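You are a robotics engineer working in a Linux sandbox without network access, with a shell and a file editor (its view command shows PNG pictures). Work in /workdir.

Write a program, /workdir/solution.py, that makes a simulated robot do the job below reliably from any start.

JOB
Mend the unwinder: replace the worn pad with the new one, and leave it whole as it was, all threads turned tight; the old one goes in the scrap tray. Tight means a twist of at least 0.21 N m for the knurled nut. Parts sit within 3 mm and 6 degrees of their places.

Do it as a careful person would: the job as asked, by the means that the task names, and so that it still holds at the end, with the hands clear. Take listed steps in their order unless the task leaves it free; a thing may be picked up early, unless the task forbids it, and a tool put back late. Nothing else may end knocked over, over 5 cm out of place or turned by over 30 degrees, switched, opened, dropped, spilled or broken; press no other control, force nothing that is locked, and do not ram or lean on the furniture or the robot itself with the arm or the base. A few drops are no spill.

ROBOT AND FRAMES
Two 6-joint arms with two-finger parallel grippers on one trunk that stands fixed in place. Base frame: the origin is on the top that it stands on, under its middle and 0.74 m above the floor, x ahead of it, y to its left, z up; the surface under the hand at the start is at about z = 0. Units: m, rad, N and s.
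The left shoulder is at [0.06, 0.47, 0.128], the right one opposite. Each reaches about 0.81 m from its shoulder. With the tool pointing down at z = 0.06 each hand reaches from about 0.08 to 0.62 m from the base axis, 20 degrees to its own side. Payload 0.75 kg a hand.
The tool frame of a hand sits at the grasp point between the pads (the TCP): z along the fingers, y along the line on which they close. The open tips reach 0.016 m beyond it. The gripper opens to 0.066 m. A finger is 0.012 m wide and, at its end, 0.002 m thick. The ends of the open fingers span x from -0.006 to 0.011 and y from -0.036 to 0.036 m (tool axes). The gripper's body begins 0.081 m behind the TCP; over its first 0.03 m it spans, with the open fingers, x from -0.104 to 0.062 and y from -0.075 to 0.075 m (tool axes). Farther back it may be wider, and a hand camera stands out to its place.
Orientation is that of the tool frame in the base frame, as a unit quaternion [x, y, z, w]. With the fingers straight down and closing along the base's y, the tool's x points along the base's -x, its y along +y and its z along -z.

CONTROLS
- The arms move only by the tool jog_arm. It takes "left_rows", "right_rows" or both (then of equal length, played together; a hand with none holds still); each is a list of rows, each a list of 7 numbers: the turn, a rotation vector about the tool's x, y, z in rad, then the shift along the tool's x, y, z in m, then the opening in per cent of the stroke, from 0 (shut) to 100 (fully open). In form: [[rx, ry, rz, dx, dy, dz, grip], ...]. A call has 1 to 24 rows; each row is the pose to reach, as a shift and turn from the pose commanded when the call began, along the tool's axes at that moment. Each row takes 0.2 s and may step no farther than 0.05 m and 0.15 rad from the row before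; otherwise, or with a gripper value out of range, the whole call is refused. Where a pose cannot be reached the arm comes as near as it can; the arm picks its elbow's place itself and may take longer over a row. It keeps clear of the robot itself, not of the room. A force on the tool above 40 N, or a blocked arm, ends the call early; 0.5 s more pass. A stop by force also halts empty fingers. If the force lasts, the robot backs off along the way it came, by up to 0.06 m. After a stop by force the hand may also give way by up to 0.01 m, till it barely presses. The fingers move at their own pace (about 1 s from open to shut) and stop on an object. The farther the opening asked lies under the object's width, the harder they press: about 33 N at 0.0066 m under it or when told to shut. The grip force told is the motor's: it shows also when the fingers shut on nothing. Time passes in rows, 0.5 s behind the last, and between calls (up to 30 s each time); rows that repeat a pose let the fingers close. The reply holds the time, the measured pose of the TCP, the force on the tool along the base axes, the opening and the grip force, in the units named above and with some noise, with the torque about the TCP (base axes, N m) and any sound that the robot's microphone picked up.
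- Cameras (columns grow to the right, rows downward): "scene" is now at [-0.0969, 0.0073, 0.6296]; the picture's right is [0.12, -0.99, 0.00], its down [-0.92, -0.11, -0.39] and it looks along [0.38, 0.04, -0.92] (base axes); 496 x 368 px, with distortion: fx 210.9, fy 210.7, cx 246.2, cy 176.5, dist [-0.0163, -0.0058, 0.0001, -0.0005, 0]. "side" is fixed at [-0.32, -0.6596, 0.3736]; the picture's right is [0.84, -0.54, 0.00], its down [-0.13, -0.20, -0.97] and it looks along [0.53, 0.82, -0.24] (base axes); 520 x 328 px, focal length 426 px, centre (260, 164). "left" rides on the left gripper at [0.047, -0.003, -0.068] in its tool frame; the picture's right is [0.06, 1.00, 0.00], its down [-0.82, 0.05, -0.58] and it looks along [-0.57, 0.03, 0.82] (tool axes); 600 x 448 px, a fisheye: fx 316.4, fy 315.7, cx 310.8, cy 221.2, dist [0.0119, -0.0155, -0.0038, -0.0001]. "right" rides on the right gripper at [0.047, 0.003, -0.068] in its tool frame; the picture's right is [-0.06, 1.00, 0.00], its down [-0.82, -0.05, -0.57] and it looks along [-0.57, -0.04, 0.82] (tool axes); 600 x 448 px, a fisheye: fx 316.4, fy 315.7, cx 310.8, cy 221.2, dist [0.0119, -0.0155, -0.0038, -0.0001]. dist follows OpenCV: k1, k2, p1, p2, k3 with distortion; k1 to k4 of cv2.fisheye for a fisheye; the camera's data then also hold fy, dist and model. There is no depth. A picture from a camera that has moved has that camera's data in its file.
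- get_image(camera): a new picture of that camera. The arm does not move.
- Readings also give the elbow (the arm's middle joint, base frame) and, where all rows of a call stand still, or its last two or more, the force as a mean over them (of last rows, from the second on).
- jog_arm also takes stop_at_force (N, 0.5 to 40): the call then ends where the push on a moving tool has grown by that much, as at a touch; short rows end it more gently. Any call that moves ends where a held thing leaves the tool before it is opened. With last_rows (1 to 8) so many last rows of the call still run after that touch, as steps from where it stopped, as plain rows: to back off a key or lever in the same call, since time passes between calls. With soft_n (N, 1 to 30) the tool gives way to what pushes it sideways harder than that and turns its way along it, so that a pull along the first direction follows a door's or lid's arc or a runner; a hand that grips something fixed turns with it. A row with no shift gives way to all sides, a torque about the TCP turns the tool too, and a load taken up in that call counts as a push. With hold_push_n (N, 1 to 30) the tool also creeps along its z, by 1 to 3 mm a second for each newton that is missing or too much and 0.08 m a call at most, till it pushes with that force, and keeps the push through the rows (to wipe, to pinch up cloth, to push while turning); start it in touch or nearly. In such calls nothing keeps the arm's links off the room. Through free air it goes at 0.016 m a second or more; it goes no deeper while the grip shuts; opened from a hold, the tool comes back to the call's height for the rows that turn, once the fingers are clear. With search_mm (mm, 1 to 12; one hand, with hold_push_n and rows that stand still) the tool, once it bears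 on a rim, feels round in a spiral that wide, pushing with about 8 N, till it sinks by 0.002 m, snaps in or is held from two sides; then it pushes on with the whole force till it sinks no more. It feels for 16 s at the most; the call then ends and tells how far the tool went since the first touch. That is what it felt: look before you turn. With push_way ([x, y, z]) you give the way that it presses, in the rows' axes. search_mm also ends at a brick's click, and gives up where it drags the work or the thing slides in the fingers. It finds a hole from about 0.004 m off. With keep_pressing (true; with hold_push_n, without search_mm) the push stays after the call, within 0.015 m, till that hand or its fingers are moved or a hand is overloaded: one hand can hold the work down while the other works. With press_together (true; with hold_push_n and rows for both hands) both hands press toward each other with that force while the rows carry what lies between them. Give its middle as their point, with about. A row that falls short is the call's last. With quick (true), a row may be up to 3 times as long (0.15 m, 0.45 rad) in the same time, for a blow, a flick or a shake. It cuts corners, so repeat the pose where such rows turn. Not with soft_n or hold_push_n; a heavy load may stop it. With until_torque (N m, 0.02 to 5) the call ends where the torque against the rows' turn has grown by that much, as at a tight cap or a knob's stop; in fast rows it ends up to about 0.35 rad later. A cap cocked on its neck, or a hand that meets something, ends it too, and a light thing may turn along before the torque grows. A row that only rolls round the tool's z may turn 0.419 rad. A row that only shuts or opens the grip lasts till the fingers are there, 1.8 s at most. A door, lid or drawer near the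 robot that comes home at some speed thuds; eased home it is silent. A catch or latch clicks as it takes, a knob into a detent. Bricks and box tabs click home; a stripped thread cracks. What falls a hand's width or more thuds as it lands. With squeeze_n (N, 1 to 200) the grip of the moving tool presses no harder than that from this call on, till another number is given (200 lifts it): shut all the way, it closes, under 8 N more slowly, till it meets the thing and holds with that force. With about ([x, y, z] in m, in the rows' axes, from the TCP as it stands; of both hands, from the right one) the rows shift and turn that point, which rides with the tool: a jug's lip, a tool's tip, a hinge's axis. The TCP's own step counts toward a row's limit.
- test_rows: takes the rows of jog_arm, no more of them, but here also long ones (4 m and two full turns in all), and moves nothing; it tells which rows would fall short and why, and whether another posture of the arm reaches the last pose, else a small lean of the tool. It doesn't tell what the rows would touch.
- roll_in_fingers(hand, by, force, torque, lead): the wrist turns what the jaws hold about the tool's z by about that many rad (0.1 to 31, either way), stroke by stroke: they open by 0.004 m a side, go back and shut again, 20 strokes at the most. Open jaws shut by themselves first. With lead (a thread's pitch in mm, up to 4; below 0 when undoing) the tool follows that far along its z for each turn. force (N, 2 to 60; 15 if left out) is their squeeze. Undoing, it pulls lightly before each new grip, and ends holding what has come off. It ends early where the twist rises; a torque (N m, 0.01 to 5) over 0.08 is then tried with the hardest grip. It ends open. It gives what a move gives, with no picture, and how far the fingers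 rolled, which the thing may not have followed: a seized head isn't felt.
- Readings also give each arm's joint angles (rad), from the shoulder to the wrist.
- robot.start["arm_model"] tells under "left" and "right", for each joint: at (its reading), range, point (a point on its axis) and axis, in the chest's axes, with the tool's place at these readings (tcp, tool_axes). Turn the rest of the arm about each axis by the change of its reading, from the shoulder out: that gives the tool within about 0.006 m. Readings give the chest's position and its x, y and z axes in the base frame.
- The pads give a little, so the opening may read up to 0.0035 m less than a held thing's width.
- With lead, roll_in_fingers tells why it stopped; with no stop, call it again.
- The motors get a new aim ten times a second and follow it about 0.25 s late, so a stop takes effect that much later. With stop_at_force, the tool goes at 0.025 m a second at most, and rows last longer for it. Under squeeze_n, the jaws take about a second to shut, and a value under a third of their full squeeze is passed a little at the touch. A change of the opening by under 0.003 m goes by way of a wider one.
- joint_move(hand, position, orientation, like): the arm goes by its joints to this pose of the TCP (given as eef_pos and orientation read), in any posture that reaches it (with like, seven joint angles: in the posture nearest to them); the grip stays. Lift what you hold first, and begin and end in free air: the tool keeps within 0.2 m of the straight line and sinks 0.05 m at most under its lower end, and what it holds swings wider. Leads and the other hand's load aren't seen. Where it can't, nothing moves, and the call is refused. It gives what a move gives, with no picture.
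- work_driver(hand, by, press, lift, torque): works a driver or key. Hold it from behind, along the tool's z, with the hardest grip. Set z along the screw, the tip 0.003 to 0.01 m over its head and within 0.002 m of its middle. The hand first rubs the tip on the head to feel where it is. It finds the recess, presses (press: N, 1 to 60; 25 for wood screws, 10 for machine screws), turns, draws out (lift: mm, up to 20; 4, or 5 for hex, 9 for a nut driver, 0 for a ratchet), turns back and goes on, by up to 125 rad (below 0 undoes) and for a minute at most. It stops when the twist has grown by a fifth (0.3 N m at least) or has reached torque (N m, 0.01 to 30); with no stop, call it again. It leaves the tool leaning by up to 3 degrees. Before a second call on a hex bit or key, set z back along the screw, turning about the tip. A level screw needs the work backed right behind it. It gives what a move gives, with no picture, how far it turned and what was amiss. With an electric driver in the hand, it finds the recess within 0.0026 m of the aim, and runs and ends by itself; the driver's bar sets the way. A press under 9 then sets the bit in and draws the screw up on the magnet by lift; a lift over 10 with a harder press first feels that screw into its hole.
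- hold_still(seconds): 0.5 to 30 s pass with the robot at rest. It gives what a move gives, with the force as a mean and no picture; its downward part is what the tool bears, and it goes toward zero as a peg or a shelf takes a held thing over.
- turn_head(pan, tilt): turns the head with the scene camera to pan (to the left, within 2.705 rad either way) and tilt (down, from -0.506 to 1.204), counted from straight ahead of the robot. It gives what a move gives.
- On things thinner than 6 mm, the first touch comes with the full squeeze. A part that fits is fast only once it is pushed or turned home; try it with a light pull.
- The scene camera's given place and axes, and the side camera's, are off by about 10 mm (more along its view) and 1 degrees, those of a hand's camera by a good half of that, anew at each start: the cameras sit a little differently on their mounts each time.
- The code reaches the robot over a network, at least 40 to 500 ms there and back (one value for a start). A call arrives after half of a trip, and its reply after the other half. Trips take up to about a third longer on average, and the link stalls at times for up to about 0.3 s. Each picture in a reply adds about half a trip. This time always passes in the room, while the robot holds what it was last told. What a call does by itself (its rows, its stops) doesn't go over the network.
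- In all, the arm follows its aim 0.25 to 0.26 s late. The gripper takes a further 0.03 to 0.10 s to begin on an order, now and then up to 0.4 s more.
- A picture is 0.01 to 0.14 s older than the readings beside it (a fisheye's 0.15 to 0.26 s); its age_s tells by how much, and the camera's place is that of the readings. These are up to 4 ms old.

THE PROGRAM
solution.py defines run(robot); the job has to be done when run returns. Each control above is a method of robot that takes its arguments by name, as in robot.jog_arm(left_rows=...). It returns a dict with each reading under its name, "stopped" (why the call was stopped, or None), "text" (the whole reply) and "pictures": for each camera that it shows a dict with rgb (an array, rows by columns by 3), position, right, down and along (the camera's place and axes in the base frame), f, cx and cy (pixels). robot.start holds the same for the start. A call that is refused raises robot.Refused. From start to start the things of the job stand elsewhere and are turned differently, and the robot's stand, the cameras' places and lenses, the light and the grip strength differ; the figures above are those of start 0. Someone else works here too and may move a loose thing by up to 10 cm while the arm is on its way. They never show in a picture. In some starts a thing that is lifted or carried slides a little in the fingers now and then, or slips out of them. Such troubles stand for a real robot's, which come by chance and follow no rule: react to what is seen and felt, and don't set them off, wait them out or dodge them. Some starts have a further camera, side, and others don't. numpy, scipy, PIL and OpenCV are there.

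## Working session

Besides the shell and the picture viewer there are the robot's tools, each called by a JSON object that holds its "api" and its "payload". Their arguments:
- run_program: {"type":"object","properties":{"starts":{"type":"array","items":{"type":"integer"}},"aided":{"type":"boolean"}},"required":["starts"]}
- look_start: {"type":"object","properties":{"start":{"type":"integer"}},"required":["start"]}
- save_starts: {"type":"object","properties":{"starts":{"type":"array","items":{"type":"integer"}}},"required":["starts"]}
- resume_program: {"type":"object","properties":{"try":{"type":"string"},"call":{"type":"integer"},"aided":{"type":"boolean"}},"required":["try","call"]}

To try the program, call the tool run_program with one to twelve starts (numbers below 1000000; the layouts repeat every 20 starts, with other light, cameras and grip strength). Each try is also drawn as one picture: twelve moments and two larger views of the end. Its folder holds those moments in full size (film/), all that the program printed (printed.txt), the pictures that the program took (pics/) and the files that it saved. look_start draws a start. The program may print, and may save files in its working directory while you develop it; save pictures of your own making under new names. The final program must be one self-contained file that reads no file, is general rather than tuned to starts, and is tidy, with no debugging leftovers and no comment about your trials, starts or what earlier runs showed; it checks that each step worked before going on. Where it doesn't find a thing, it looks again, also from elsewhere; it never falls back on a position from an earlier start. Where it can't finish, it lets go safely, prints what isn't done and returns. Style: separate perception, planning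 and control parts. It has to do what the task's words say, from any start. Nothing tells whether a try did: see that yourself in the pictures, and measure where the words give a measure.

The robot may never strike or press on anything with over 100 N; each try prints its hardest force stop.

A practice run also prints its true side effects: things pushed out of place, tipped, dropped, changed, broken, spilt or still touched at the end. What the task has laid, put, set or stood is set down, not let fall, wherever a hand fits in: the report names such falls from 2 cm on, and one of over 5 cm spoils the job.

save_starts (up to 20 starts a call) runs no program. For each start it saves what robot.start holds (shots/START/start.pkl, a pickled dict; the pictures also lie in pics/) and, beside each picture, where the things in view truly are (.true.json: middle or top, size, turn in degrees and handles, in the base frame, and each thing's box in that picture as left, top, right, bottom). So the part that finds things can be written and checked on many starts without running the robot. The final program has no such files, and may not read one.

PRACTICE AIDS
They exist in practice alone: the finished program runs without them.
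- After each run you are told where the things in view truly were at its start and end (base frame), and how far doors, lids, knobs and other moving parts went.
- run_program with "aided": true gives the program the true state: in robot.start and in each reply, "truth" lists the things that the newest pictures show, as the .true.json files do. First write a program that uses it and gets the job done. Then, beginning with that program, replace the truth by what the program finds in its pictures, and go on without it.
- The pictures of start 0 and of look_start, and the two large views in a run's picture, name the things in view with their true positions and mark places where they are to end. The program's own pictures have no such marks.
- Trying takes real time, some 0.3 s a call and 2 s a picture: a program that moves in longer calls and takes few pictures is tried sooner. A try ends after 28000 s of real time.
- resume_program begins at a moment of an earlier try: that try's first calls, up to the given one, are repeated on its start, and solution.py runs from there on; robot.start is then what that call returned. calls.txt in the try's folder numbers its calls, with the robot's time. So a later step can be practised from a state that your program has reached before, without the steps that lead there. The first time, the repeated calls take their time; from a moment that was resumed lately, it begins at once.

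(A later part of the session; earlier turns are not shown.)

```bash
cd /workdir && cat src/20_perception.py
```

```text
# ============================================================ perception

class Picture:
    """One picture with its lens."""

    def __init__(self, shot):
        self.rgb = np.ascontiguousarray(shot["rgb"])
        self.lab = cv2.GaussianBlur(cv2.cvtColor(self.rgb.astype(np.float32) / 255, cv2.COLOR_RGB2Lab), (0, 0), 0.6)
        self.tones = np.log(self.rgb.astype(np.float32) + 6) @ np.float32([[1 / 3, 1, 0], [1 / 3, -1, 1], [1 / 3, 0, -1]])
        self.focal = np.array([shot["f"], shot.get("fy", shot["f"])])
        self.centre = np.array([shot["cx"], shot["cy"]])
        self.size = np.array(self.rgb.shape[1::-1])
        self.fisheye = shot.get("model") == "fisheye"
        self.dist = np.array(shot.get("dist", np.zeros(5)), float)
        self.told_pose = make_pose(shot["position"], np.transpose([shot["right"], shot["down"], shot["along"]]))

    def project(self, points):
        """Pixels of points given in the camera's axes."""
        flat, depth = points[..., :2], points[..., 2:]
        if self.fisheye:
            away = np.linalg.norm(flat, axis=-1, keepdims=True) + 1e-12
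            angle = np.minimum(np.arctan2(away, depth), 1.3)
            return self.centre + self.focal * flat / away * angle * np.polyval([*self.dist[::-1], 1], angle ** 2)
        k1, k2, p1, p2, k3 = self.dist
        flat = flat / np.maximum(depth, 1e-3)
        square = np.minimum(np.sum(flat ** 2, axis=-1, keepdims=True), 3.0)
        bent = flat * (np.polyval([k3, k2, k1, 1], square) + 2 * (flat @ [[p2], [p1]])) + square * [p2, p1]
        return self.centre + self.focal * bent

    def shows(self, pixels):
        inside = np.all((pixels > 4) & (pixels < self.size - 5), axis=-1)
        if self.fisheye:
            inside &= np.linalg.norm(pixels - self.centre, axis=-1) < 0.98 * self.focal[0]
        return inside

    def sample(self, image, pixels):
        return cv2.remap(image, pixels.astype(np.float32), None, cv2.INTER_LINEAR, borderMode=cv2.BORDER_REPLICATE)

    def nearest_edges(self, pixels, normals, spread):
        """Offset along each normal of the likeliest edge, and that edge's contrast."""
        steps = np.arange(-2 * int(2.5 * spread + 2), 2 * int(2.5 * spread + 2) + 1) / 2
        lines = pixels[:, None] + steps[:, None] * normals[:, None]
        along = (normals[:, ::-1] * [-1, 1])[:, None]
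        colours = sum(self.sample(self.lab, lines + side * along) for side in (-1.2, 0, 1.2)) / 3
        contrast = np.linalg.norm(colours[:, 2:] - colours[:, :-2], axis=2)
        before, here, after, steps = contrast[:, :-2], contrast[:, 1:-1], contrast[:, 2:], steps[2:-2]
        merit = ((here >= before) & (here > after)) * np.minimum(here, 25) * np.exp(-0.5 * (steps / spread) ** 2)
        best = np.arange(len(pixels)), merit.argmax(axis=1)
        bend = np.minimum(before[best] - 2 * here[best] + after[best], -1e-6)
        finer = np.clip(0.25 * (before[best] - after[best]) / bend, -0.25, 0.25)
        return steps[best[1]] + finer, here[best] * (merit[best] > 0)

    def edge_support(self, pixels, normals):
        """Mean contrast across each row of trial edge pixels."""
        smooth = cv2.GaussianBlur(self.lab, (0, 0), 1.3)
        across = sum(self.sample(cv2.Sobel(smooth, -1, *order, ksize=1), pixels) * normals[:, axis, None]
                     for axis, order in enumerate(((1, 0), (0, 1))))
        return np.mean(np.minimum(np.linalg.norm(across, axis=2), 10) * self.shows(pixels), axis=1)


@dataclass
class Edges:
    """Model edges as one camera should see them."""
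    points: np.ndarray   # in the camera's axes
    pixels: np.ndarray
    normals: np.ndarray  # in the picture
    weights: np.ndarray
    slopes: np.ndarray   # pixels along the normal for each entry of the state
    sway: np.ndarray     # shift of their middle, in the camera's axes, for each entry of the state


class World:
    """Where everything is believed to be, with one covariance over all of it.

    A hand's state is the offsets of its joints from their readings; any other
    frame's state is a small twist of its pose relative to its parent.
    """

    CAMERAS = {"left": "left camera", "right": "right camera", "scene": "scene camera"}
    EDGE_NOISE = 1.5  # pixels; neighbouring samples share their errors

    def __init__(self, kinematics, angles):
        self.kinematics = kinematics
        self.angles = dict(angles)
        self.offsets = {hand: np.zeros(6) for hand in HANDS}
        self.shapes = {"unwinder": UNWINDER, "tray": TRAY, **{name: part.solid for name, part in PARTS.items()}}
        self.parents, self.locals, self.last_seen = {}, {}, {}
        names = [*HANDS, *self.CAMERAS.values(), *self.shapes]
        self.slots = {name: slice(6 * index, 6 * index + 6) for index, name in enumerate(names)}
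        self.covariance = np.zeros((6 * len(names),) * 2)
        for hand in HANDS:
            tool, twists = kinematics[hand].forward(self.angles[hand])
            at_tcp = np.linalg.solve(adjoint(tool), twists)[3:]
            self.covariance[self.slots[hand], self.slots[hand]] = np.linalg.inv(
                np.eye(6) / 0.05 ** 2 + at_tcp.T @ at_tcp / 0.007 ** 2)

    def put(self, name, parent, local, turn_doubt, shift_doubt):
        """Sets a frame's pose anew, with standard deviations along its own axes."""
        self.parents[name], self.locals[name] = parent, local
        self.covariance[self.slots[name]] = self.covariance[:, self.slots[name]] = 0
        self.doubt(name, np.r_[np.broadcast_to(turn_doubt, 3), np.broadcast_to(shift_doubt, 3)])

    def forget(self, name):
        if name in self.locals:
            self.last_seen[name] = self.position(name)
            del self.parents[name], self.locals[name]

    def doubt(self, name, deviations):
        self.covariance[self.slots[name], self.slots[name]] += np.diag(np.square(deviations))

    def doubt_level(self, name, deviations):
        """Like doubt, with the deviations along the base's axes."""
        spread = np.kron(np.eye(2), self.pose(name)[:3, :3].T) * deviations
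        self.covariance[self.slots[name], self.slots[name]] += spread @ spread.T

    def read_arm(self, hand, angles, opening):
        """Takes new readings; a joint that has moved may have crossed its play or bent otherwise."""
        travel = np.abs(angles - self.angles[hand])
        self.doubt(hand, 0.0002 + np.minimum(travel, 0.0025) + 0.008 * np.sqrt(travel))
        self.angles[hand], self.shapes[hand] = angles, Fingers(opening)

    def new_picture(self, hand):
        """No two pictures agree fully with the models, however still the hand has stood."""
        self.doubt(hand, np.full(6, 0.002))

    def children(self, parent):
        return [name for name, own in self.parents.items() if own == parent and name in self.shapes]

    def resting(self):
        """The known things that are in no hand."""
        return self.children(None) + self.children("unwinder")

    def frame(self, name):
        """A frame's pose, and its twist about the base origin for each entry of the state."""
        twists = np.zeros((6, len(self.covariance)))
        if name is None:
            return np.eye(4), twists
        if name in HANDS:
            pose, twists[:, self.slots[name]] = self.kinematics[name].forward(self.angles[name] + self.offsets[name])
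            return pose, twists
        parent, twists = self.frame(self.parents[name])
        pose = parent @ self.locals[name]
        twists[:, self.slots[name]] = adjoint(pose)
        return pose, twists

    def pose(self, name):
        return self.frame(name)[0]

    def position(self, name):
        return self.pose(name)[:3, 3]

    def state(self):
        return dict(self.offsets), dict(self.locals), dict(self.parents), self.covariance.copy()

    def restore(self, state):
        self.offsets, self.locals, self.parents = (dict(entry) for entry in state[:3])
        self.covariance = state[3].copy()

    def _shift_state(self, step):
        for hand in HANDS:
            self.offsets[hand] = self.offsets[hand] + step[self.slots[hand]]
        for name, local in self.locals.items():
            twist = step[self.slots[name]]
            self.locals[name] = local @ make_pose(twist[3:], turn(twist[:3]))

    def sight(self, camera, name, local, seen):
        """Takes in that a point of a thing shows where the camera would now see the point seen."""
        (eye, eye_twists), (pose, twists) = self.frame(self.CAMERAS[camera]), self.frame(name)
        point, twists = transform(pose, local), twists - eye_twists
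        across = np.linalg.svd([seen - eye[:3, 3]])[2][1:]
        slopes = across @ (twists[3:] + np.cross(twists[:3].T, point).T)
        gain = self.covariance @ slopes.T @ np.linalg.inv(slopes @ self.covariance @ slopes.T + 0.004 ** 2 * np.eye(2))
        self._shift_state(gain @ across @ (seen - point))
        self.covariance = self.covariance - gain @ slopes @ self.covariance

    def swing(self, camera, name, angle):
        """Supposes, in the likeliest way, that the camera stands that much farther round a thing's z axis."""
        pose, twists = self.frame(name)
        slopes = self.frame(self.CAMERAS[camera])[1] - twists
        wanted = angle * adjoint(pose)[:, 2]
        self._shift_state(self.covariance @ slopes.T @ np.linalg.solve(slopes @ self.covariance @ slopes.T, wanted))

    def hidden(self, points, eye, but=()):
        """Which points (base frame) are covered by a known thing or by fingers."""
        hidden = np.zeros(len(points), bool)
        for name, shape in self.shapes.items():
            if name not in but and (name in HANDS or name in self.locals):
                back = inverse(self.pose(name))
                hidden |= shape.hides(transform(back, points), transform(back, eye))
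        return hidden

    def edges(self, picture, camera, names):
        """The visible edges of the named things, or None where there are too few."""
        eye_pose, eye_twists = self.frame(self.CAMERAS[camera])
        eye, to_camera = eye_pose[:3, 3], inverse(eye_pose)
        pieces, twists = [], []
        for name in names:
            pose, own_twists = self.frame(name)
            pixel = np.linalg.norm(pose[:3, 3] - eye) / picture.focal[0]
            points, tangents, weights = self.shapes[name].edges(transform(inverse(pose), eye), pixel)
            pieces.append((transform(pose, points), tangents @ pose[:3, :3].T, weights))
            twists.append(own_twists - eye_twists)
        owners = np.repeat(np.arange(len(names)), [len(piece[0]) for piece in pieces])
        points, tangents, weights = joined(pieces)
        seen = picture.shows(picture.project(transform(to_camera, points)))
        seen &= ~self.hidden(points, eye, but=set(names) & set(HANDS))
        if seen.sum() < 12:
            return None
        points, tangents, weights, twists = points[seen], tangents[seen], weights[seen], np.array(twists)[owners[seen]]
        local = transform(to_camera, points)
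        pixels = picture.project(local)
        lens = np.stack([picture.project(local + 1e-5 * axis) - pixels for axis in eye_pose[:3, :3]], axis=2) / 1e-5
        normals = np.einsum("nij,nj->ni", lens, tangents)[:, ::-1] * [1, -1]
        normals /= np.linalg.norm(normals, axis=1, keepdims=True) + 1e-12
        pull = np.einsum("ni,nij->nj", normals, lens)
        slopes = np.einsum("ni,nij->nj", np.c_[np.cross(points, pull), pull], twists)
        twist = twists.mean(axis=0)
        sway = to_camera[:3, :3] @ (twist[3:] + np.cross(twist[:3].T, points.mean(axis=0)).T)
        return Edges(local, pixels, normals, weights, slopes, sway)

    def _search(self, picture, edges):
        """Slides the edges over their likely range; gives the best offset of each along its normal."""
        variances, axes = np.linalg.eigh(edges.sway @ self.covariance @ edges.sway.T)
        deviations = np.sqrt(np.maximum(variances, 1e-12))
        every = max(1, len(edges.points) // 100)
        points, normals = edges.points[::every], edges.normals[::every]
        ranges = []
        for deviation, axis in zip(deviations, axes.T):
            moved = picture.project(points + deviation * axis) - edges.pixels[::every]
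            count = int(min(3.2 * np.sqrt(np.mean(np.sum(moved * normals, axis=1) ** 2)) / 1.5, 14))
            ranges.append(np.linspace(-3.2, 3.2, 2 * count + 1) if count else np.zeros(1))
        grid = np.stack(np.meshgrid(*ranges), axis=-1).reshape(-1, 3)
        grid = grid[np.linalg.norm(grid, axis=1) < 3.9]
        shifts = (grid * deviations) @ axes.T
        support = picture.edge_support(picture.project(points + shifts[:, None]), normals)
        best = shifts[np.argmax(support * (1 - 0.012 * np.sum(grid ** 2, axis=1)))]
        return np.sum((picture.project(edges.points + best) - edges.pixels) * edges.normals, axis=1)

    def _solve(self, edges, offsets, weights, spread, so_far):
        """One robust filter step; gives the change of the state and the new covariance."""
        slopes, step = edges.slopes, np.zeros(len(so_far))
        left = np.zeros(len(offsets)) if spread > 3 else offsets
        for _ in range(4):
            trust = weights / (1 + (2 * left / spread) ** 2) / max(self.EDGE_NOISE, 0.7 * spread) ** 2
            posterior = np.linalg.solve(np.eye(len(step)) + self.covariance @ (slopes.T * trust) @ slopes, self.covariance)
            step = posterior @ (slopes.T @ (trust * (offsets + slopes @ so_far))) - so_far
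            left = offsets - slopes @ step
        return step, (posterior + posterior.T) / 2

    def fit(self, picture, camera, names, least=0.5):
        """Fits the named things to a picture.

        Gives the share of their edges that was found; under least, nothing is changed.
        """
        before, so_far, share = self.state(), np.zeros(len(self.covariance)), 0.0
        for spread in (None, 3.5, 2.5, 1.8, 1.3, 1.0, 1.0):
            edges = self.edges(picture, camera, names)
            if edges is None:
                share = 0.0
                break
            if spread is None:
                step, posterior = self._solve(edges, self._search(picture, edges), edges.weights, 4.0, so_far)
            else:
                offsets, contrast = picture.nearest_edges(edges.pixels, edges.normals, spread)
                weights = edges.weights * np.clip((contrast - 1.5) / 8, 0, 1)
                step, posterior = self._solve(edges, offsets, weights, spread, so_far)
                share = np.average((np.abs(offsets) < 1.0) & (contrast > 3), weights=edges.weights)
            self._shift_state(step)
            so_far += step
        if share < least or share == 0:
            self.restore(before)
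        else:
            self.covariance = posterior
            for name in {*HANDS, "scene camera"} - {camera, self.CAMERAS[camera]}:  # these followed to first order only
                self.doubt(name, np.full(6, 0.1 * np.linalg.norm(so_far[self.slots[name]])))
        return share
```

```bash
cd /workdir && cat src/25_finding.py src/30_planning.py
```

```text
class TopView:
    """A picture laid flat on a level plane over the table."""

    CELL = 0.003
    CORNER = np.array([-0.3, -0.63])
    PLACES = CORNER + CELL * np.moveaxis(np.mgrid[:340, :420], 0, -1)

    def __init__(self, world, picture, camera, height):
        self.points = np.dstack([self.PLACES, np.full(self.PLACES.shape[:2], height)])
        local = transform(inverse(world.pose(World.CAMERAS[camera])), self.points)
        pixels = picture.project(local)
        self.shown = picture.shows(pixels) & (local[..., 2] > 0.02)
        self.tones = picture.sample(picture.tones, pixels)
        wood = self.shown & np.all(np.abs(self.PLACES - [0.17, 0]) < [0.22, 0.36], axis=2)
        wood &= np.all((self.tones > [3.7, 0.05, 0.12]) & (self.tones < [5.4, 0.6, 0.75]), axis=2)
        self.tones -= np.median(self.tones[wood], axis=0) if wood.sum() > 200 else np.float32([4.9, 0.24, 0.3])
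        for _ in range(4):  # the table's colour drifts with shade and glare
            bare = (self.likeness("table") > 0.5).astype(np.float32)
            self.tones -= cv2.blur(self.tones * bare[..., None], (31, 31)) / (cv2.blur(bare, (31, 31))[..., None] + 0.05)

    @classmethod
    def look_up(cls, grid, points):
        cells = np.clip(np.round((points[..., :2] - cls.CORNER) / cls.CELL), 0, np.array(grid.shape) - 1).astype(int)
        return grid[cells[..., 0], cells[..., 1]]

    def likeness(self, name):
        """How much each cell looks like the named thing, from 0 to 1."""
        tone = np.array(TONES[name])
        leeway = np.r_[1.0 if name == "table" else 0.35, 0.1 + 0.25 * np.abs(tone[1:])]
        return (np.exp(-0.5 * np.sum(((self.tones - tone) / leeway) ** 2, axis=2)) * self.shown).astype(np.float32)

    def discs(self, name):
        """Middles of the round patches that look like the named part, best first, and whether table lies round each."""
        solid, likeness = PARTS[name].solid, self.likeness(name)
        size = int((1.2 * solid.radius + 0.012) / self.CELL) + 1
        away = self.CELL * np.hypot(*np.mgrid[-size:size + 1, -size:size + 1])
        inside, around = (away > 0.8 * solid.bore) & (away < 0.9 * solid.radius), away > 1.1 * solid.radius + 0.003
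        around &= away < size * self.CELL
        score = cv2.filter2D(likeness, -1, inside / inside.sum() - around / around.sum())
        peaks = (score > 0.2) & (score == ndimage.maximum_filter(score, size))
        on_table = cv2.filter2D(self.likeness("table"), -1, around / around.sum()) > 0.15
        order = np.argsort(-score[peaks])
        return self.points[peaks][order], on_table[peaks][order]


def best_fit(world, picture, camera, guesses, least, unlikely=()):
    """Tries each guess, which sets the world up and names what to fit, and keeps the best.

    An unlikely guess has to fit clearly better than the others.
    """
    before = best = world.state()
    best_merit = 0.0
    for guess, handicap in [*((guess, 0.0) for guess in guesses), *((guess, 0.1) for guess in unlikely)]:
        if best_merit + handicap > 0.9:
            break
        world.restore(before)
        merit = world.fit(picture, camera, guess(), least) - handicap
        if merit >= max(least, best_merit):
            best, best_merit = world.state(), merit
    world.restore(best)
    return best_merit > 0


def assembly(world):
    return ["unwinder", *world.children("unwinder")]


def seat(world, part, doubt=0.0003):
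    world.put(part.name, "unwinder", make_pose(part.seat * UP), [0.003, 0.003, 0], doubt)


def stand(world, name, position, yaw, doubt):
    world.put(name, None, make_pose(position, turn(yaw * UP)), [0, 0, 8 * doubt], [doubt, doubt, 0])


def lay(world, part, position, yaw=0.0, tilt=0.0):
    """Takes a part to rest at a position; only a leaning one is free in its tilt and height."""
    leaning = 0 < tilt < 1
    world.put(part.name, None, part.resting_pose(position, yaw, tilt), 0, 0)
    world.doubt_level(part.name, [0.15 * leaning, 0.15 * leaning, 0.2 * np.sin(tilt), 0.004, 0.004, 0.004 * leaning])


def ground(world, position, but=None):
    """The point under a position on which a loose part would rest."""
    tops = [world.position(name)[2] + top for name in world.resting() if name != but
            for top in world.shapes[name].tops(transform(inverse(world.pose(name)), position))]
    return np.r_[position[:2], max([0.0, *(top for top in tops if top < position[2])])]


def is_uneven(world, part, place):
    """Whether a step or another thing at the place could prop the part up aslant."""
    rim = ring_samples(place[:2], part.solid.radius + 0.004, place[2] + 0.045, 16)[0]
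    return any(abs(ground(world, point, part.name)[2] - place[2]) > 0.001 for point in rim)


def line_up(world, picture, camera):
    """Prepares a fit of the unwinder: the round stack looks alike from all sides, so the side is sought by the plate."""
    covariance = world.covariance.copy()
    world.fit(picture, camera, assembly(world), 0.2)
    world.covariance = covariance
    edges = world.edges(picture, camera, ["unwinder"])
    if edges is not None:
        seen = inverse(world.pose(World.CAMERAS[camera])) @ world.pose("unwinder")
        points, angles = transform(inverse(seen), edges.points), np.linspace(-0.16, 0.16, 65)
        plate = np.linalg.norm(points[:, :2], axis=1) > 0.03
        if plate.sum() > 30:
            trials = np.array([transform(seen, points[plate] @ turn(angle * UP)) for angle in angles])
            world.swing(camera, "unwinder", angles[picture.edge_support(picture.project(trials), edges.normals[plate]).argmax()])
    return assembly(world)


def find_unwinder(world, picture, camera):
    """Finds the whole unwinder by its blue flange and the plate under it."""
    flange_top = (FLANGE.seat + FLANGE.solid.cylinders[0][2]) * UP
    view = TopView(world, picture, camera, UNWINDER.slab[4])
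    plate = view.likeness("unwinder") - view.likeness("table")
    x0, x1, y0, y1 = UNWINDER.slab[:4]
    samples = np.array([(x, y, 0) for x in np.linspace(x0, x1, 20) for y in np.linspace(y0, y1, 30)])

    def guess(seen):
        if "unwinder" in world.locals:
            world.sight(camera, "unwinder", flange_top, seen)
        else:
            yaw = max(np.arange(0, 2 * np.pi, 0.04),
                      key=lambda yaw: TopView.look_up(plate, seen + samples @ turn(yaw * UP).T).mean())
            stand(world, "unwinder", seen - flange_top, yaw, 0.01)
            for part in (WORN_PAD, *STACK):
                seat(world, part)
        return line_up(world, picture, camera)

    discs = TopView(world, picture, camera, flange_top[2]).discs(FLANGE.name)[0]
    return best_fit(world, picture, camera, [partial(guess, seen) for seen in discs[:2]], 0.65)


def find_assembly(world, picture, hand):
    """Brings a hand's pose in line with the unwinder; where that fits badly, the pose is doubted anew."""
    def anew():
        world.doubt(hand, np.full(6, 0.012))
        return line_up(world, picture, hand)

    return best_fit(world, picture, hand, [partial(assembly, world)], 0.6, [anew])


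def find_tray(world, picture, camera):
    """Finds the tray as an orange rectangle of its size."""
    view = TopView(world, picture, camera, 0.6 * TRAY.slab[4])
    orange = view.shown & (view.tones[..., 1] > 0.17) & (view.tones[..., 2] > -0.08)
    patches, count = ndimage.label(ndimage.binary_opening(ndimage.binary_fill_holes(ndimage.binary_closing(orange, iterations=2))))

    def guess(middle, size, degrees):
        stand(world, "tray", (*middle, 0), np.radians(degrees + 90 * (size[0] > size[1])), 0.007)
        return ["tray"]

    boxes = [cv2.minAreaRect(view.PLACES[patches == patch].astype(np.float32)) for patch in range(1, count + 1)]
    boxes = [box for box in boxes if np.abs(np.sort(box[1]) - 2 * np.array(TRAY.slab[1:4:2])).max() < 0.025]
    return best_fit(world, picture, camera, [partial(guess, *box) for box in boxes], 0.35)


def likely_places(world, picture, camera, part):
    """Points of the table, the tray or the unwinder on which something like the part seems to rest."""
    eye, rise, places = world.position(World.CAMERAS[camera]), max(part.solid.cylinders)[2], []
    stacked = [PARTS[name] for name in world.children("unwinder") if name != part.name]
    for level in {0.0, *(under.seat + max(under.solid.cylinders)[2] for under in stacked if under.solid.radius > 0.02)}:
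        for seen, on_table in zip(*TopView(world, picture, camera, level + rise).discs(part.name)):
            place = ground(world, seen * [1, 1, 0] + (level + 0.012) * UP, part.name)
            behind = eye + (seen - eye) * (eye[2] - place[2] - 0.002) / (eye[2] - seen[2])
            if (on_table or place[2] > 0) and place[2] > level - 0.002 and not world.hidden(behind[None], eye, [part.name])[0]:
                places.append(place)
    return places


def find_loose(world, picture, camera, part, near=np.zeros(3), within=np.inf):
    """Finds a loose part, as it was believed to lie, or upright, or as it may have fallen."""
    def as_believed():
        world.doubt_level(part.name, [0, 0, 0, 0.004, 0.004, 0])
        return [part.name]

    def guess(*placing):
        lay(world, part, *placing)
        return [part.name]

    places = [place for place in likely_places(world, picture, camera, part) if np.linalg.norm((place - near)[:2]) < within]
    guesses = [as_believed] * (part.name in world.locals) + [partial(guess, place) for place in places[:5]]
    fallen = [partial(guess, place, *attitude) for place in places[:3] for attitude in part.attitudes(is_uneven(world, part, place))]
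    return best_fit(world, picture, camera, guesses, 0.5, fallen)


def find_again(world, picture, camera, name, least=0.45, leeway=0.002):
    """Finds a thing that should still stand where it was."""
    def guess():
        world.doubt_level(name, [0, 0, 0, leeway, leeway, 0])
        return [name]

    return best_fit(world, picture, camera, [guess], least)


def find_held(world, picture, part):
    """Finds a part with the camera of the hand that holds it; it may have swung between the fingers or slid."""
    local = world.locals[part.name]

    def guess(swing, slide):
        pivot = make_pose(part.fingertip)
        world.locals[part.name] = pivot @ make_pose([0, 0, slide], turn([0, swing, 0])) @ inverse(pivot) @ local
        world.doubt(part.name, [0.08, 0.08, 0, 0.003, 0.003, 0.003] if slide else [0.015, 0.015, 0, 0.0005, 0.0005, 0.001])
        return [part.name]

    moved = [partial(guess, swing, slide) for swing in (0, 0.2, -0.2, 0.4, -0.4) for slide in (0.001, 0.007)]
    return best_fit(world, picture, world.parents[part.name], [partial(guess, 0, 0)], 0.45, moved)


def find_on_spindle(world, picture, camera, part, heights):
    """Measures a part that should sit on the spindle near one of the given heights."""
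    def guess(height):
        world.put(part.name, "unwinder", make_pose(height * UP), [0.02, 0.02, 0], [0.0007, 0.0007, 0.002])
        return [part.name]

    return best_fit(world, picture, camera, [partial(guess, height) for height in heights], 0.55)


def leaflet_heights(covered):
    """How high the leaning leaflet is over each cell, with a margin; its foot is a straight front of its width."""
    width, depth, height = LEAFLET

    def local(offsets, yaw):
        behind, aside = np.moveaxis(offsets @ turn(yaw * UP)[:2, :2], -1, 0)
        return behind, np.abs(aside) - width / 2

    def match(yaw):
        behind, beyond = local(TopView.CELL * np.moveaxis(np.mgrid[-90:91, -90:91], 0, -1), yaw)
        near = (np.abs(behind) < 0.02) & (beyond < 0.04)
        foot, front, ends = (near & zone for zone in ((behind > 0) & (beyond < 0), behind < 0, (behind > 0) & (beyond > 0)))
        score = cv2.filter2D(covered, -1, foot / foot.sum() - 0.8 * front / front.sum() - 0.2 * ends / ends.sum())
        return score.max(), score.argmax(), yaw

    score, cell, yaw = max(map(match, np.arange(-1.0, 1.0, 0.03)))
    behind, beyond = local(TopView.PLACES - TopView.PLACES.reshape(-1, 2)[cell], yaw)
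    return height * np.clip((behind + 0.02) / depth, 0, 1.05) * ((beyond < 0.035) & (behind < depth + 0.035) & (score > 0.5))


class Table:
    """Where the table is bare, and how high the other things on it may be."""

    SLOPE, HIGHEST = 2.5, 0.28

    def __init__(self, world, picture):
        self.world = world
        bare, known = self._read(picture)
        self.leaflet = leaflet_heights(np.where(known, 0.5, ~bare))
        self.clear = np.zeros(bare.shape, bool)
        self.update(picture)

    def _read(self, picture):
        """Which cells show bare table in a picture of the scene camera, and which are hidden by known things."""
        world, view = self.world, TopView(self.world, picture, "scene", 0.0)
        bare = ~ndimage.binary_opening(view.likeness("table") < 0.4, np.ones((3, 3)), border_value=1)
        patches = ndimage.label(ndimage.binary_opening(bare, iterations=2))[0]
        bare = (patches > 0) & (np.bincount(patches.ravel())[patches] > 0.02 / TopView.CELL ** 2)  # not small look-alikes
        floor, eye = view.points.reshape(-1, 3), world.position("scene camera")
        known = world.hidden(floor, eye, but=[*HANDS, *world.children("left"), *world.children("right")]) | MAST.hides(floor, eye)
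        for name in set(world.children(None)) - set(PARTS):
            for height in (0.0, world.shapes[name].slab[4]):
                known |= world.shapes[name].covers(transform(inverse(world.pose(name)), floor + (eye - floor) * height / eye[2]))
        return bare, ndimage.binary_dilation(known.reshape(bare.shape), iterations=4)

    def update(self, picture):
        """Takes in a picture of the scene camera; what the arms hide in it stays as last seen."""
        bare, known = self._read(picture)
        self.clear |= bare | known
        unknown = np.minimum(self.SLOPE * TopView.CELL * ndimage.distance_transform_edt(~self.clear), self.HIGHEST)
        self.heights = np.maximum(unknown, self.leaflet)
        self.room = TopView.CELL * ndimage.distance_transform_edt(bare)


# ============================================================== planning

PITCHES = (-0.55, 0.92)  # beyond these the gripper's body comes too near the table


def grip_pose(part, pose, axes):
    """The tool's pose, with the given axes, for gripping a part that has the given pose."""
    tip = transform(pose, part.hold * UP)
    if lean(pose) > 0.7:
        tip = transform(pose, np.mean(part.solid.cylinders[-1][1:]) * UP) + 0.005 * axes[:, 2]
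    return make_pose(tip - axes @ part.fingertip, axes)


def spindle_grip(part, position, yaw):
    return grip_pose(part, make_pose(position), tool_axes(yaw, part.pitch))


def hover_pose(grip):
    """From here the hand's camera sees what lies at the grip."""
    return grip @ make_pose([0, 0, -0.08])


def carrying_pose(world, part, position, yaw):
    """The tool's pose that has the held part resting on the position, as upright as the tool's pitch allows."""
    tool = inverse(world.locals[part.name])
    tool = make_pose(axes=turn(-tool_yaw(tool) * UP)) @ tool
    pitch = np.arctan2(tool[0, 2], -tool[2, 2])
    return part.resting_pose(position, yaw, pitch - np.clip(pitch, *PITCHES)) @ tool


def is_well_held(world, part):
    """Whether the held part lies in the fingers nearly as it was meant to."""
    tool = inverse(world.locals[part.name])
    slant = abs(np.pi - lean(tool) - part.pitch)
    if part is NUT:  # it has to turn true with the wrist
        return slant < 0.1 and np.linalg.norm(transform(tool, part.fingertip)[:2]) < 0.003
    return slant < 0.2


def rest_pose(kinematics):
    return make_pose(kinematics.shoulder * [1, 1, 0] + [0.16, 0, 0.32], tool_axes(0))


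def open_width(part):
    return min(part.width + 0.018, FULL_OPENING)


def release_width(part):
    return min(part.width + 0.011, FULL_OPENING)


def at_height(pose, height):
    return raised(pose, height - pose[2, 3])


def along(poses, step=0.02):
    """Poses at short steps on the straight lines through the given ones."""
    return [between(start, end, share) for start, end in zip(poses, poses[1:])
            for share in np.linspace(0, 1, int(max(gap(start, end)[0], 0.1 * gap(start, end)[1]) / step) + 2)]


class Planner:
    """Chooses hands, grips, parking places and routes."""

    LEAST_ELBOW = 0.6  # a straighter arm is hard to steer

    def __init__(self, world, table):
        self.world, self.table = world, table

    def outward(self, hand, position):
        return bearing(self.world.kinematics[hand].shoulder, position)

    def hands_by_reach(self, position):
        """Both hands, the nearer first; the left wins a near tie."""
        return sorted(HANDS, key=lambda hand: np.linalg.norm(self.world.kinematics[hand].shoulder - position)
                      + 0.04 * HANDS.index(hand))

    def reaches(self, hand, poses):
        angles = None
        for pose in poses:
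            angles = self.world.kinematics[hand].solve(pose, angles)
            if angles is None or angles[2] < self.LEAST_ELBOW or angles[4] < 0.15:
                return False
        return True

    def clearance(self, hand, poses, opening, ignoring=()):
        """The least room left round the gripper and its load in these poses; below 0 it is too tight."""
        middles, radii = Fingers(opening).balls()
        for name in self.world.children(hand):
            rim = transform(self.world.locals[name], ring_samples([0, 0], self.world.shapes[name].radius, 0.002, 24)[0])
            middles, radii = np.vstack([middles, rim]), np.r_[radii, np.full(len(rim), 0.002)]
        points, radii = np.vstack([transform(pose, middles) for pose in poses]), np.tile(radii, len(poses))
        heights = TopView.look_up(self.table.heights, points)
        room = np.minimum(np.where(heights > 0, (points[:, 2] - heights) / self.table.SLOPE, np.inf), MAST.distance(points))
        for kinematics in self.world.kinematics.values():
            room = np.minimum(room, TURRET.distance(points - kinematics.shoulder * [1, 1, 0]))
        for name in set(self.world.resting()) - set(ignoring):
            room = np.minimum(room, self.world.shapes[name].distance(transform(inverse(self.world.pose(name)), points)))
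        if other(hand) not in ignoring:
            beside = transform(self.world.pose(other(hand)), self.world.shapes[other(hand)].balls()[0])
            room = np.minimum(room, cKDTree(beside).query(points, distance_upper_bound=0.06)[0] - 0.012)
        return np.min(room - radii)

    def route(self, hand, goal, detours=(0, 0.08, 0.16)):
        """Poses that lead to the goal, or None: to a clear level, across it, and on to the goal.

        A detour bends the way across toward the arm's shoulder.
        """
        start, opening = self.world.pose(hand), self.world.shapes[hand].opening
        wanted = min(0.012, self.clearance(hand, [start, goal], opening)) - 0.002
        usual, middle = max(start[2, 3], goal[2, 3]), between(start, goal, 0.5)
        levels = sorted([usual, *np.arange(0.07, 0.34, 0.015)], key=lambda level: abs(level - usual))
        for detour in detours:
            bend = shifted(middle, -detour * heading(self.outward(hand, middle[:3, 3])))
            for level in levels:
                lifted, bent, above = (at_height(pose, level) for pose in (start, bend, goal))
                for poses in ([[lifted, bent, above], [lifted, bent], [bent, above]] if detour else [[lifted, above]]):
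                    if (self.clearance(hand, along([start, *poses, goal]), opening) >= wanted
                            and self.reaches(hand, along([*poses, goal], 0.1))):
                        return [*poses, goal]
        return None

    def watch_pose(self, hand):
        """From here the hand's camera sees the whole spindle, out of the other hand's way."""
        spindle = self.world.position("unwinder")
        yaw = self.outward(hand, spindle)
        return make_pose(spindle - 0.155 * heading(yaw) + 0.16 * UP, tool_axes(yaw, 0.75))

    def overlook_poses(self, hand, position):
        """Poses from which the hand's camera sees the table round a position."""
        yaws = self.outward(hand, position) + np.array([0, 0.7, -0.7, 1.5, -1.5])
        poses = [make_pose(position * [1, 1, 0] - 0.09 * heading(yaw) + 0.17 * UP, tool_axes(yaw, 0.1)) for yaw in yaws]
        return [pose for pose in poses if self.reaches(hand, [pose]) and self.clearance(hand, [pose], FULL_OPENING) > 0]

    def grip_choices(self, hand, part):
        """Groups of tool axes for gripping a loose part, the most natural first.

        A fallen part is gripped at a pitch from which it can be turned toward upright.
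        """
        pose = self.world.pose(part.name)
        tilt, toward = lean(pose), bearing([0, 0], pose[:2, 2])
        if tilt > 0.7 and part.solid.radius > part.width / 2:
            return []  # its disc is in the fingers' way
        if 0.12 < tilt < 3.0:
            return [[tool_axes(toward + back, share * np.clip(part.pitch - tilt * np.cos(back), *PITCHES))
                     for share in (1, 0.6, 0) for back in (0, np.pi)]]
        swings = np.array(sorted(np.arange(-15, 16) * 0.1, key=abs))
        outward = self.outward(hand, pose[:3, 3])
        return [[tool_axes(outward + swing, part.pitch if tilt < 1 else PITCHES[0]) for swing in swings],
                [tool_axes(outward + 1.6 * swing, pitch) for pitch in (0.0, 0.35, 0.7) for swing in swings]]

    def grip_axes(self, hand, part):
        """The first choice with ample room, or else the roomiest of the first group that has any, or None."""
        for group in self.grip_choices(hand, part):
            best, most = None, -0.002
            for axes in group:
                grip = grip_pose(part, self.world.pose(part.name), axes)
                poses = [hover_pose(grip), *(raised(grip, height) for height in (0.07, 0.04, 0.02, 0.01, 0.0))]
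                room = min(self.clearance(hand, poses, open_width(part), [part.name, other(hand)]), 0.006)
                if room > most + 0.0005 and self.reaches(hand, poses[::5]):
                    best, most = axes, room
                if most == 0.006:
                    break
            if best is not None:
                return best
        return None

    def choose_grip(self, part, target):
        """The hand and the tool's axes for taking a loose part to the tray, the unwinder or a free place."""
        for hand in self.hands_by_reach(self.world.position("tray" if target == "tray" else part.name)):
            axes = self.grip_axes(hand, part)
            if axes is not None and (target != "unwinder" or self.spindle_yaw(hand, part) is not None):
                return hand, axes
        raise Mishap(f"no hand can get at the {part.name}")

    def spindle_yaw(self, hand, part):
        """The tool's yaw for moving a part along the spindle, or None."""
        position = self.world.position("unwinder") + part.seat * UP
        yaws = self.outward(hand, position) + np.array([0, 0.25, -0.25, 0.5, -0.5])
        ends = [raised(spindle_grip(part, position, yaws[0]), height) for height in (0, SPINDLE_TOP + 0.02 - part.seat)]
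        if not self.reaches(hand, ends):
            return None
        ignoring = [*assembly(self.world), other(hand)]
        room = [min(self.clearance(hand, [spindle_grip(part, position, yaw)], open_width(part), ignoring), 0.006) for yaw in yaws]
        return yaws[np.argmax(room)]

    def tray_place(self, hand, part):
        """A place in the tray and a yaw of the tool that leave room round the gripper."""
        tray = self.world.pose("tray")
        outward = self.outward(hand, tray[:3, 3])
        lengthwise = outward + 0.5 * wrapped(2 * (bearing([0, 0], tray[:2, 0]) - outward))  # for the opening fingers
        best, most = None, -0.004
        for yaw in lengthwise + np.array([0, 0.2, -0.2, 0.4, -0.4, 0.6, -0.6]):
            for shift in ((0, 0), *((x, y) for x in (0, 0.008, -0.008) for y in (0.008, -0.008, 0.016, -0.016))):
                place = transform(tray, [*shift, TRAY.wall])
                pose = carrying_pose(self.world, part, place, yaw)
                room = min(self.clearance(hand, [pose], release_width(part), ["tray"]),
                           self.clearance(hand, [pose], release_width(part)) + 0.002, 0.002)
                if room > most + 0.0005 and self.reaches(hand, [pose]):
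                    best, most = (place, yaw), room
                if most == 0.002:
                    return best
        if best is None:
            raise Mishap(f"the {hand} hand cannot get into the tray")
        return best

    def parking_place(self, hand, part):
        """A bare place near the spindle where the held part can be set down and gripped again, and the tool's yaw."""
        world, radius = self.world, part.solid.radius
        places = np.dstack([TopView.PLACES, np.zeros(self.table.room.shape)])[::4, ::4]
        places = places[self.table.room[::4, ::4] > max(radius + 0.02, 0.045)]
        for name in set(world.children(None)) & set(PARTS):
            apart = 0.13 if name == NEW_PAD.name else radius + world.shapes[name].radius + 0.04
            places = places[np.linalg.norm(places - world.position(name), axis=1) > apart]
        reach = np.linalg.norm(places[:, :2] - world.kinematics[hand].shoulder[:2], axis=1)
        cost = np.linalg.norm(places - world.position("unwinder"), axis=1) + 4 * np.maximum(np.abs(reach - 0.34) - 0.1, 0)
        cost += 2 * np.maximum(0.12 - places[:, 0], 0)  # beside the mast there is little room
        askew = (0,) if is_well_held(world, part) and not part.pitch else (0, 1.0, -1.0, 1.6, -1.6)
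        for place in places[np.argsort(cost)][:400]:
            for yaw in self.outward(hand, place) + np.array(askew):
                poses = [raised(carrying_pose(world, part, place, yaw), height) for height in (0.15, 0.1, 0.06, 0.03, 0.0)]
                if (self.clearance(hand, poses, open_width(part)) > 0.012 and self.reaches(hand, poses[2::2])
                        and self.route(hand, poses[3], detours=[0])):
                    return place, yaw
        raise Mishap(f"there is no free place for the {part.name}")
```

```bash
cd /workdir && cat src/40_control.py
```

```text
# =============================================================== control

ROW_TIME, MOST_ROWS = 0.2, 24
MOUNTS = {hand: make_pose([0.047, -0.0028 * side, -0.0685],
                          [[0.0597 * side, -0.8167, -0.5739], [0.9982, 0.049 * side, 0.0341 * side], [0, -0.5749, 0.8182]])
          for hand, side in zip(HANDS, (1, -1))}


class Rig:
    """The robot's calls, with every reading passed on to the world model."""

    def __init__(self, robot):
        self.robot, self.reading = robot, dict(robot.start)
        chest = make_pose(self.reading["chest position"], np.transpose(self.reading["chest axes"]))
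        self.kinematics = {hand: Kinematics(self.reading["arm_model"][hand], chest) for hand in HANDS}
        self.world = World(self.kinematics, {hand: self.angles(hand) for hand in HANDS})
        for hand in HANDS:
            self.world.put(World.CAMERAS[hand], hand, MOUNTS[hand], 0.006, 0.0055)
            self.world.read_arm(hand, self.angles(hand), self.opening(hand))
        self.arms = {hand: Arm(self, hand) for hand in HANDS}

    def angles(self, hand):
        return np.array(self.reading[f"{hand}_joint angles"])[self.kinematics[hand].joints]

    def opening(self, hand):
        return self.reading[f"{hand}_opening"]

    def call(self, control, moving, **arguments):
        """Makes a call that moves the given hand (or none)."""
        try:
            reply = getattr(self.robot, control)(**arguments)
        except self.robot.Refused as refusal:
            raise Failure(f"the robot refused {control}: {refusal}") from refusal
        self.reading.update(reply)
        for hand in HANDS:
            if hand == moving or np.abs(self.angles(hand) - self.world.angles[hand]).max() > 0.0025:
                self.world.read_arm(hand, self.angles(hand), self.opening(hand))
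        return reply

    def picture(self, camera):
        if camera in HANDS:
            self.world.new_picture(camera)
        return Picture(self.robot.get_image(camera=camera)["pictures"][camera])


class Arm:
    """Moves one hand to true poses.

    A joint only starts to move once its aim has crossed a dead band of friction,
    so each aim leads its joint by that band in the direction of travel.  Small
    errors are taken out by the wrist, whose joints stick least.
    """

    DEAD_BAND = np.array([0.0065, 0.011, 0.008, 0.004, 0.002, 0.005])
    JOINT_SETS = ([3, 4, 5], [2, 3, 4, 5], [0, 3, 4, 5], [0, 2, 3, 4, 5], [0, 1, 2, 3, 4, 5])

    def __init__(self, rig, hand):
        self.rig, self.hand, self.world = rig, hand, rig.world
        self.kinematics = rig.kinematics[hand]
        self.lead = np.zeros(6)
        self.width = FULL_OPENING  # as asked of the fingers

    @property
    def pose(self):
        return self.world.pose(self.hand)

    @property
    def angles(self):
        return self.world.angles[self.hand]

    @property
    def twist(self):
        """How far the wrist is rolled from its middle, anticlockwise seen from above."""
        return self.kinematics.senses[1] * self.angles[5]

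    @property
    def opening(self):
        return self.rig.opening(self.hand)

    @property
    def torque(self):
        """The twist that the wrist's motor gives, clockwise seen from above."""
        return self.rig.reading[f"{self.hand}_moment"][2]

    @property
    def bears(self):
        """Whether the hand presses down on something by more than the joints' friction could feign."""
        return self.rig.reading[f"{self.hand}_wrist_force"][2] > 8

    def holds(self, part):
        return self.width < part.width and abs(self.opening - part.width) < 0.005

    def route(self, goals, speed):
        """Joint readings, one set for each row, along straight lines through the goals."""
        offsets = self.world.offsets[self.hand]
        start, angles, path = self.pose, self.angles + offsets, []
        for goal in goals:
            distance, angle = gap(start, goal)
            count = int(np.ceil(max(distance, 0.33 * angle) / (speed * ROW_TIME) + 1e-6))
            for share in np.arange(1, count + 1) / count:
                angles = self.kinematics.solve(between(start, goal, share), angles)
                if angles is None:
                    raise Mishap(f"the {self.hand} hand cannot reach {np.round(goal[:3, 3], 3)}")
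                path.append(angles - offsets)
            start = goal
        return path

    def move(self, *goals, speed=0.17, touching=False):
        """Goes through the goals; touching tells that something may hold the hand back."""
        path, count = self.route(goals, speed), MOST_ROWS - 3
        for first in range(0, len(path), count):
            self._play(path[first:first + count], first + count >= len(path), touching)

    def settle(self, goal, point=(0, 0, 0), sideways=0.0007, upward=0.0015, tries=6):
        """Corrects a nearly reached goal in free air, above all at a point of the tool."""
        allowed = np.array([0.025, 0.025, 0.04, sideways, sideways, upward])
        owed = np.zeros(6)  # what was asked of joints that stuck
        if np.greater(gap(self.pose, goal), [0.015, 0.06]).any():
            self.move(goal, speed=0.04)
        for _ in range(tries):
            start = self.angles
            pose, twists = self.kinematics.forward(start + self.world.offsets[self.hand])
            here = transform(pose, point)
            error = np.r_[turn_vector(goal[:3, :3] @ pose[:3, :3].T), transform(goal, point) - here] / allowed
            if np.abs(error).max() < 1:
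                return
            slopes = np.vstack([twists[:3], twists[3:] + np.cross(twists[:3].T, here).T]) / allowed[:, None]
            for joints in self.JOINT_SETS:
                step = np.zeros(6)
                step[joints] = 0.8 * np.linalg.lstsq(slopes[:, joints], error, rcond=None)[0]
                if np.abs(error - slopes @ step / 0.8).max() < 0.8:
                    break
            step += np.clip(0.6 * owed, -0.004, 0.004) * (owed * step > 0)
            step /= max(1.0, np.abs(step).max() / 0.04)
            self._play([start + step], True, False)
            owed = step * (np.abs(self.angles - start) < 0.25 * np.abs(step))

    def _play(self, path, rest, touching):
        start = self.angles
        place, lead, aims = start, self.lead, []
        for angles in path:
            going = np.abs(angles - place) > 0.0007
            lead = np.where(going, np.sign(angles - place) * self.DEAD_BAND, lead)
            place = np.where(going, angles, place)
            aims.append(place + lead)
        slack = lead * rest * (place != start)  # taken back at the end, or the joints would creep on
        if rest:
            aims += [aims[-1], aims[-1], aims[-1] - slack]
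        origin = inverse(self.kinematics.forward(start + self.lead)[0])
        steps = [origin @ self.kinematics.forward(aim)[0] for aim in aims]
        stopped = self._jog([[*turn_vector(step[:3, :3]), *step[:3, 3]] for step in steps])
        self.lead = np.zeros(6) if stopped else aims[-1] - self.angles
        if stopped:
            raise Mishap(f"the {self.hand} hand was stopped ({stopped})")
        if rest and not touching:
            slid = np.clip(np.abs(self.angles - start) / 0.02, 0, 1) * (place != start)
            self.lead += slid * (lead - slack - self.lead)

    def _jog(self, rows, **options):
        """Plays rows; gives the reason if they were not played to their end."""
        rows = [[float(value) for value in (*row, 100 * self.width / FULL_OPENING)] for row in rows]
        reply = self.rig.call("jog_arm", self.hand, **{f"{self.hand}_rows": rows}, **options)
        return reply["stopped"] or ("out of reach" if "out of reach" in reply["text"] else None)

    def open_to(self, width):
        start, self.width = self.angles, width
        self._jog(np.zeros((3, 6)))
        self.lead = self.lead - (self.angles - start)

    def feel_down(self):
        """Presses lightly down and feels round in a small spiral, until what the hand holds sinks and bears again."""
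        down = -self.pose[2, :3]
        if not self._jog(np.zeros((3, 6)), hold_push_n=4, search_mm=4, push_way=down.tolist()):
            self._jog(np.outer([0.001, 0.002, 0.002], np.r_[0, 0, 0, down]), stop_at_force=0.5)  # a stop takes the push off
        self.lead = np.zeros(6)

    def roll(self, by, step=0.41, **until):
        """Turns the wrist alone, anticlockwise seen from above; tells whether an until_torque ended that early."""
        count = max(int(np.ceil(abs(by) / step)), 1)
        for first in range(0, count, MOST_ROWS - 1):
            start, angles = self.angles, by / count * np.arange(1, min(count - first + 1, MOST_ROWS))
            stopped = self._jog([[0, 0, -angle, 0, 0, 0] for angle in (*angles, angles[-1])], **until)
            asked = np.r_[np.zeros(5), self.kinematics.senses[1] * angles[-1]]
            self.lead = np.zeros(6) if stopped else self.lead + asked - (self.angles - start)
            if stopped and "torque grew" in stopped:
                return True
            if stopped:
                raise Mishap(f"the {self.hand} wrist was stopped ({stopped})")
        return False
```

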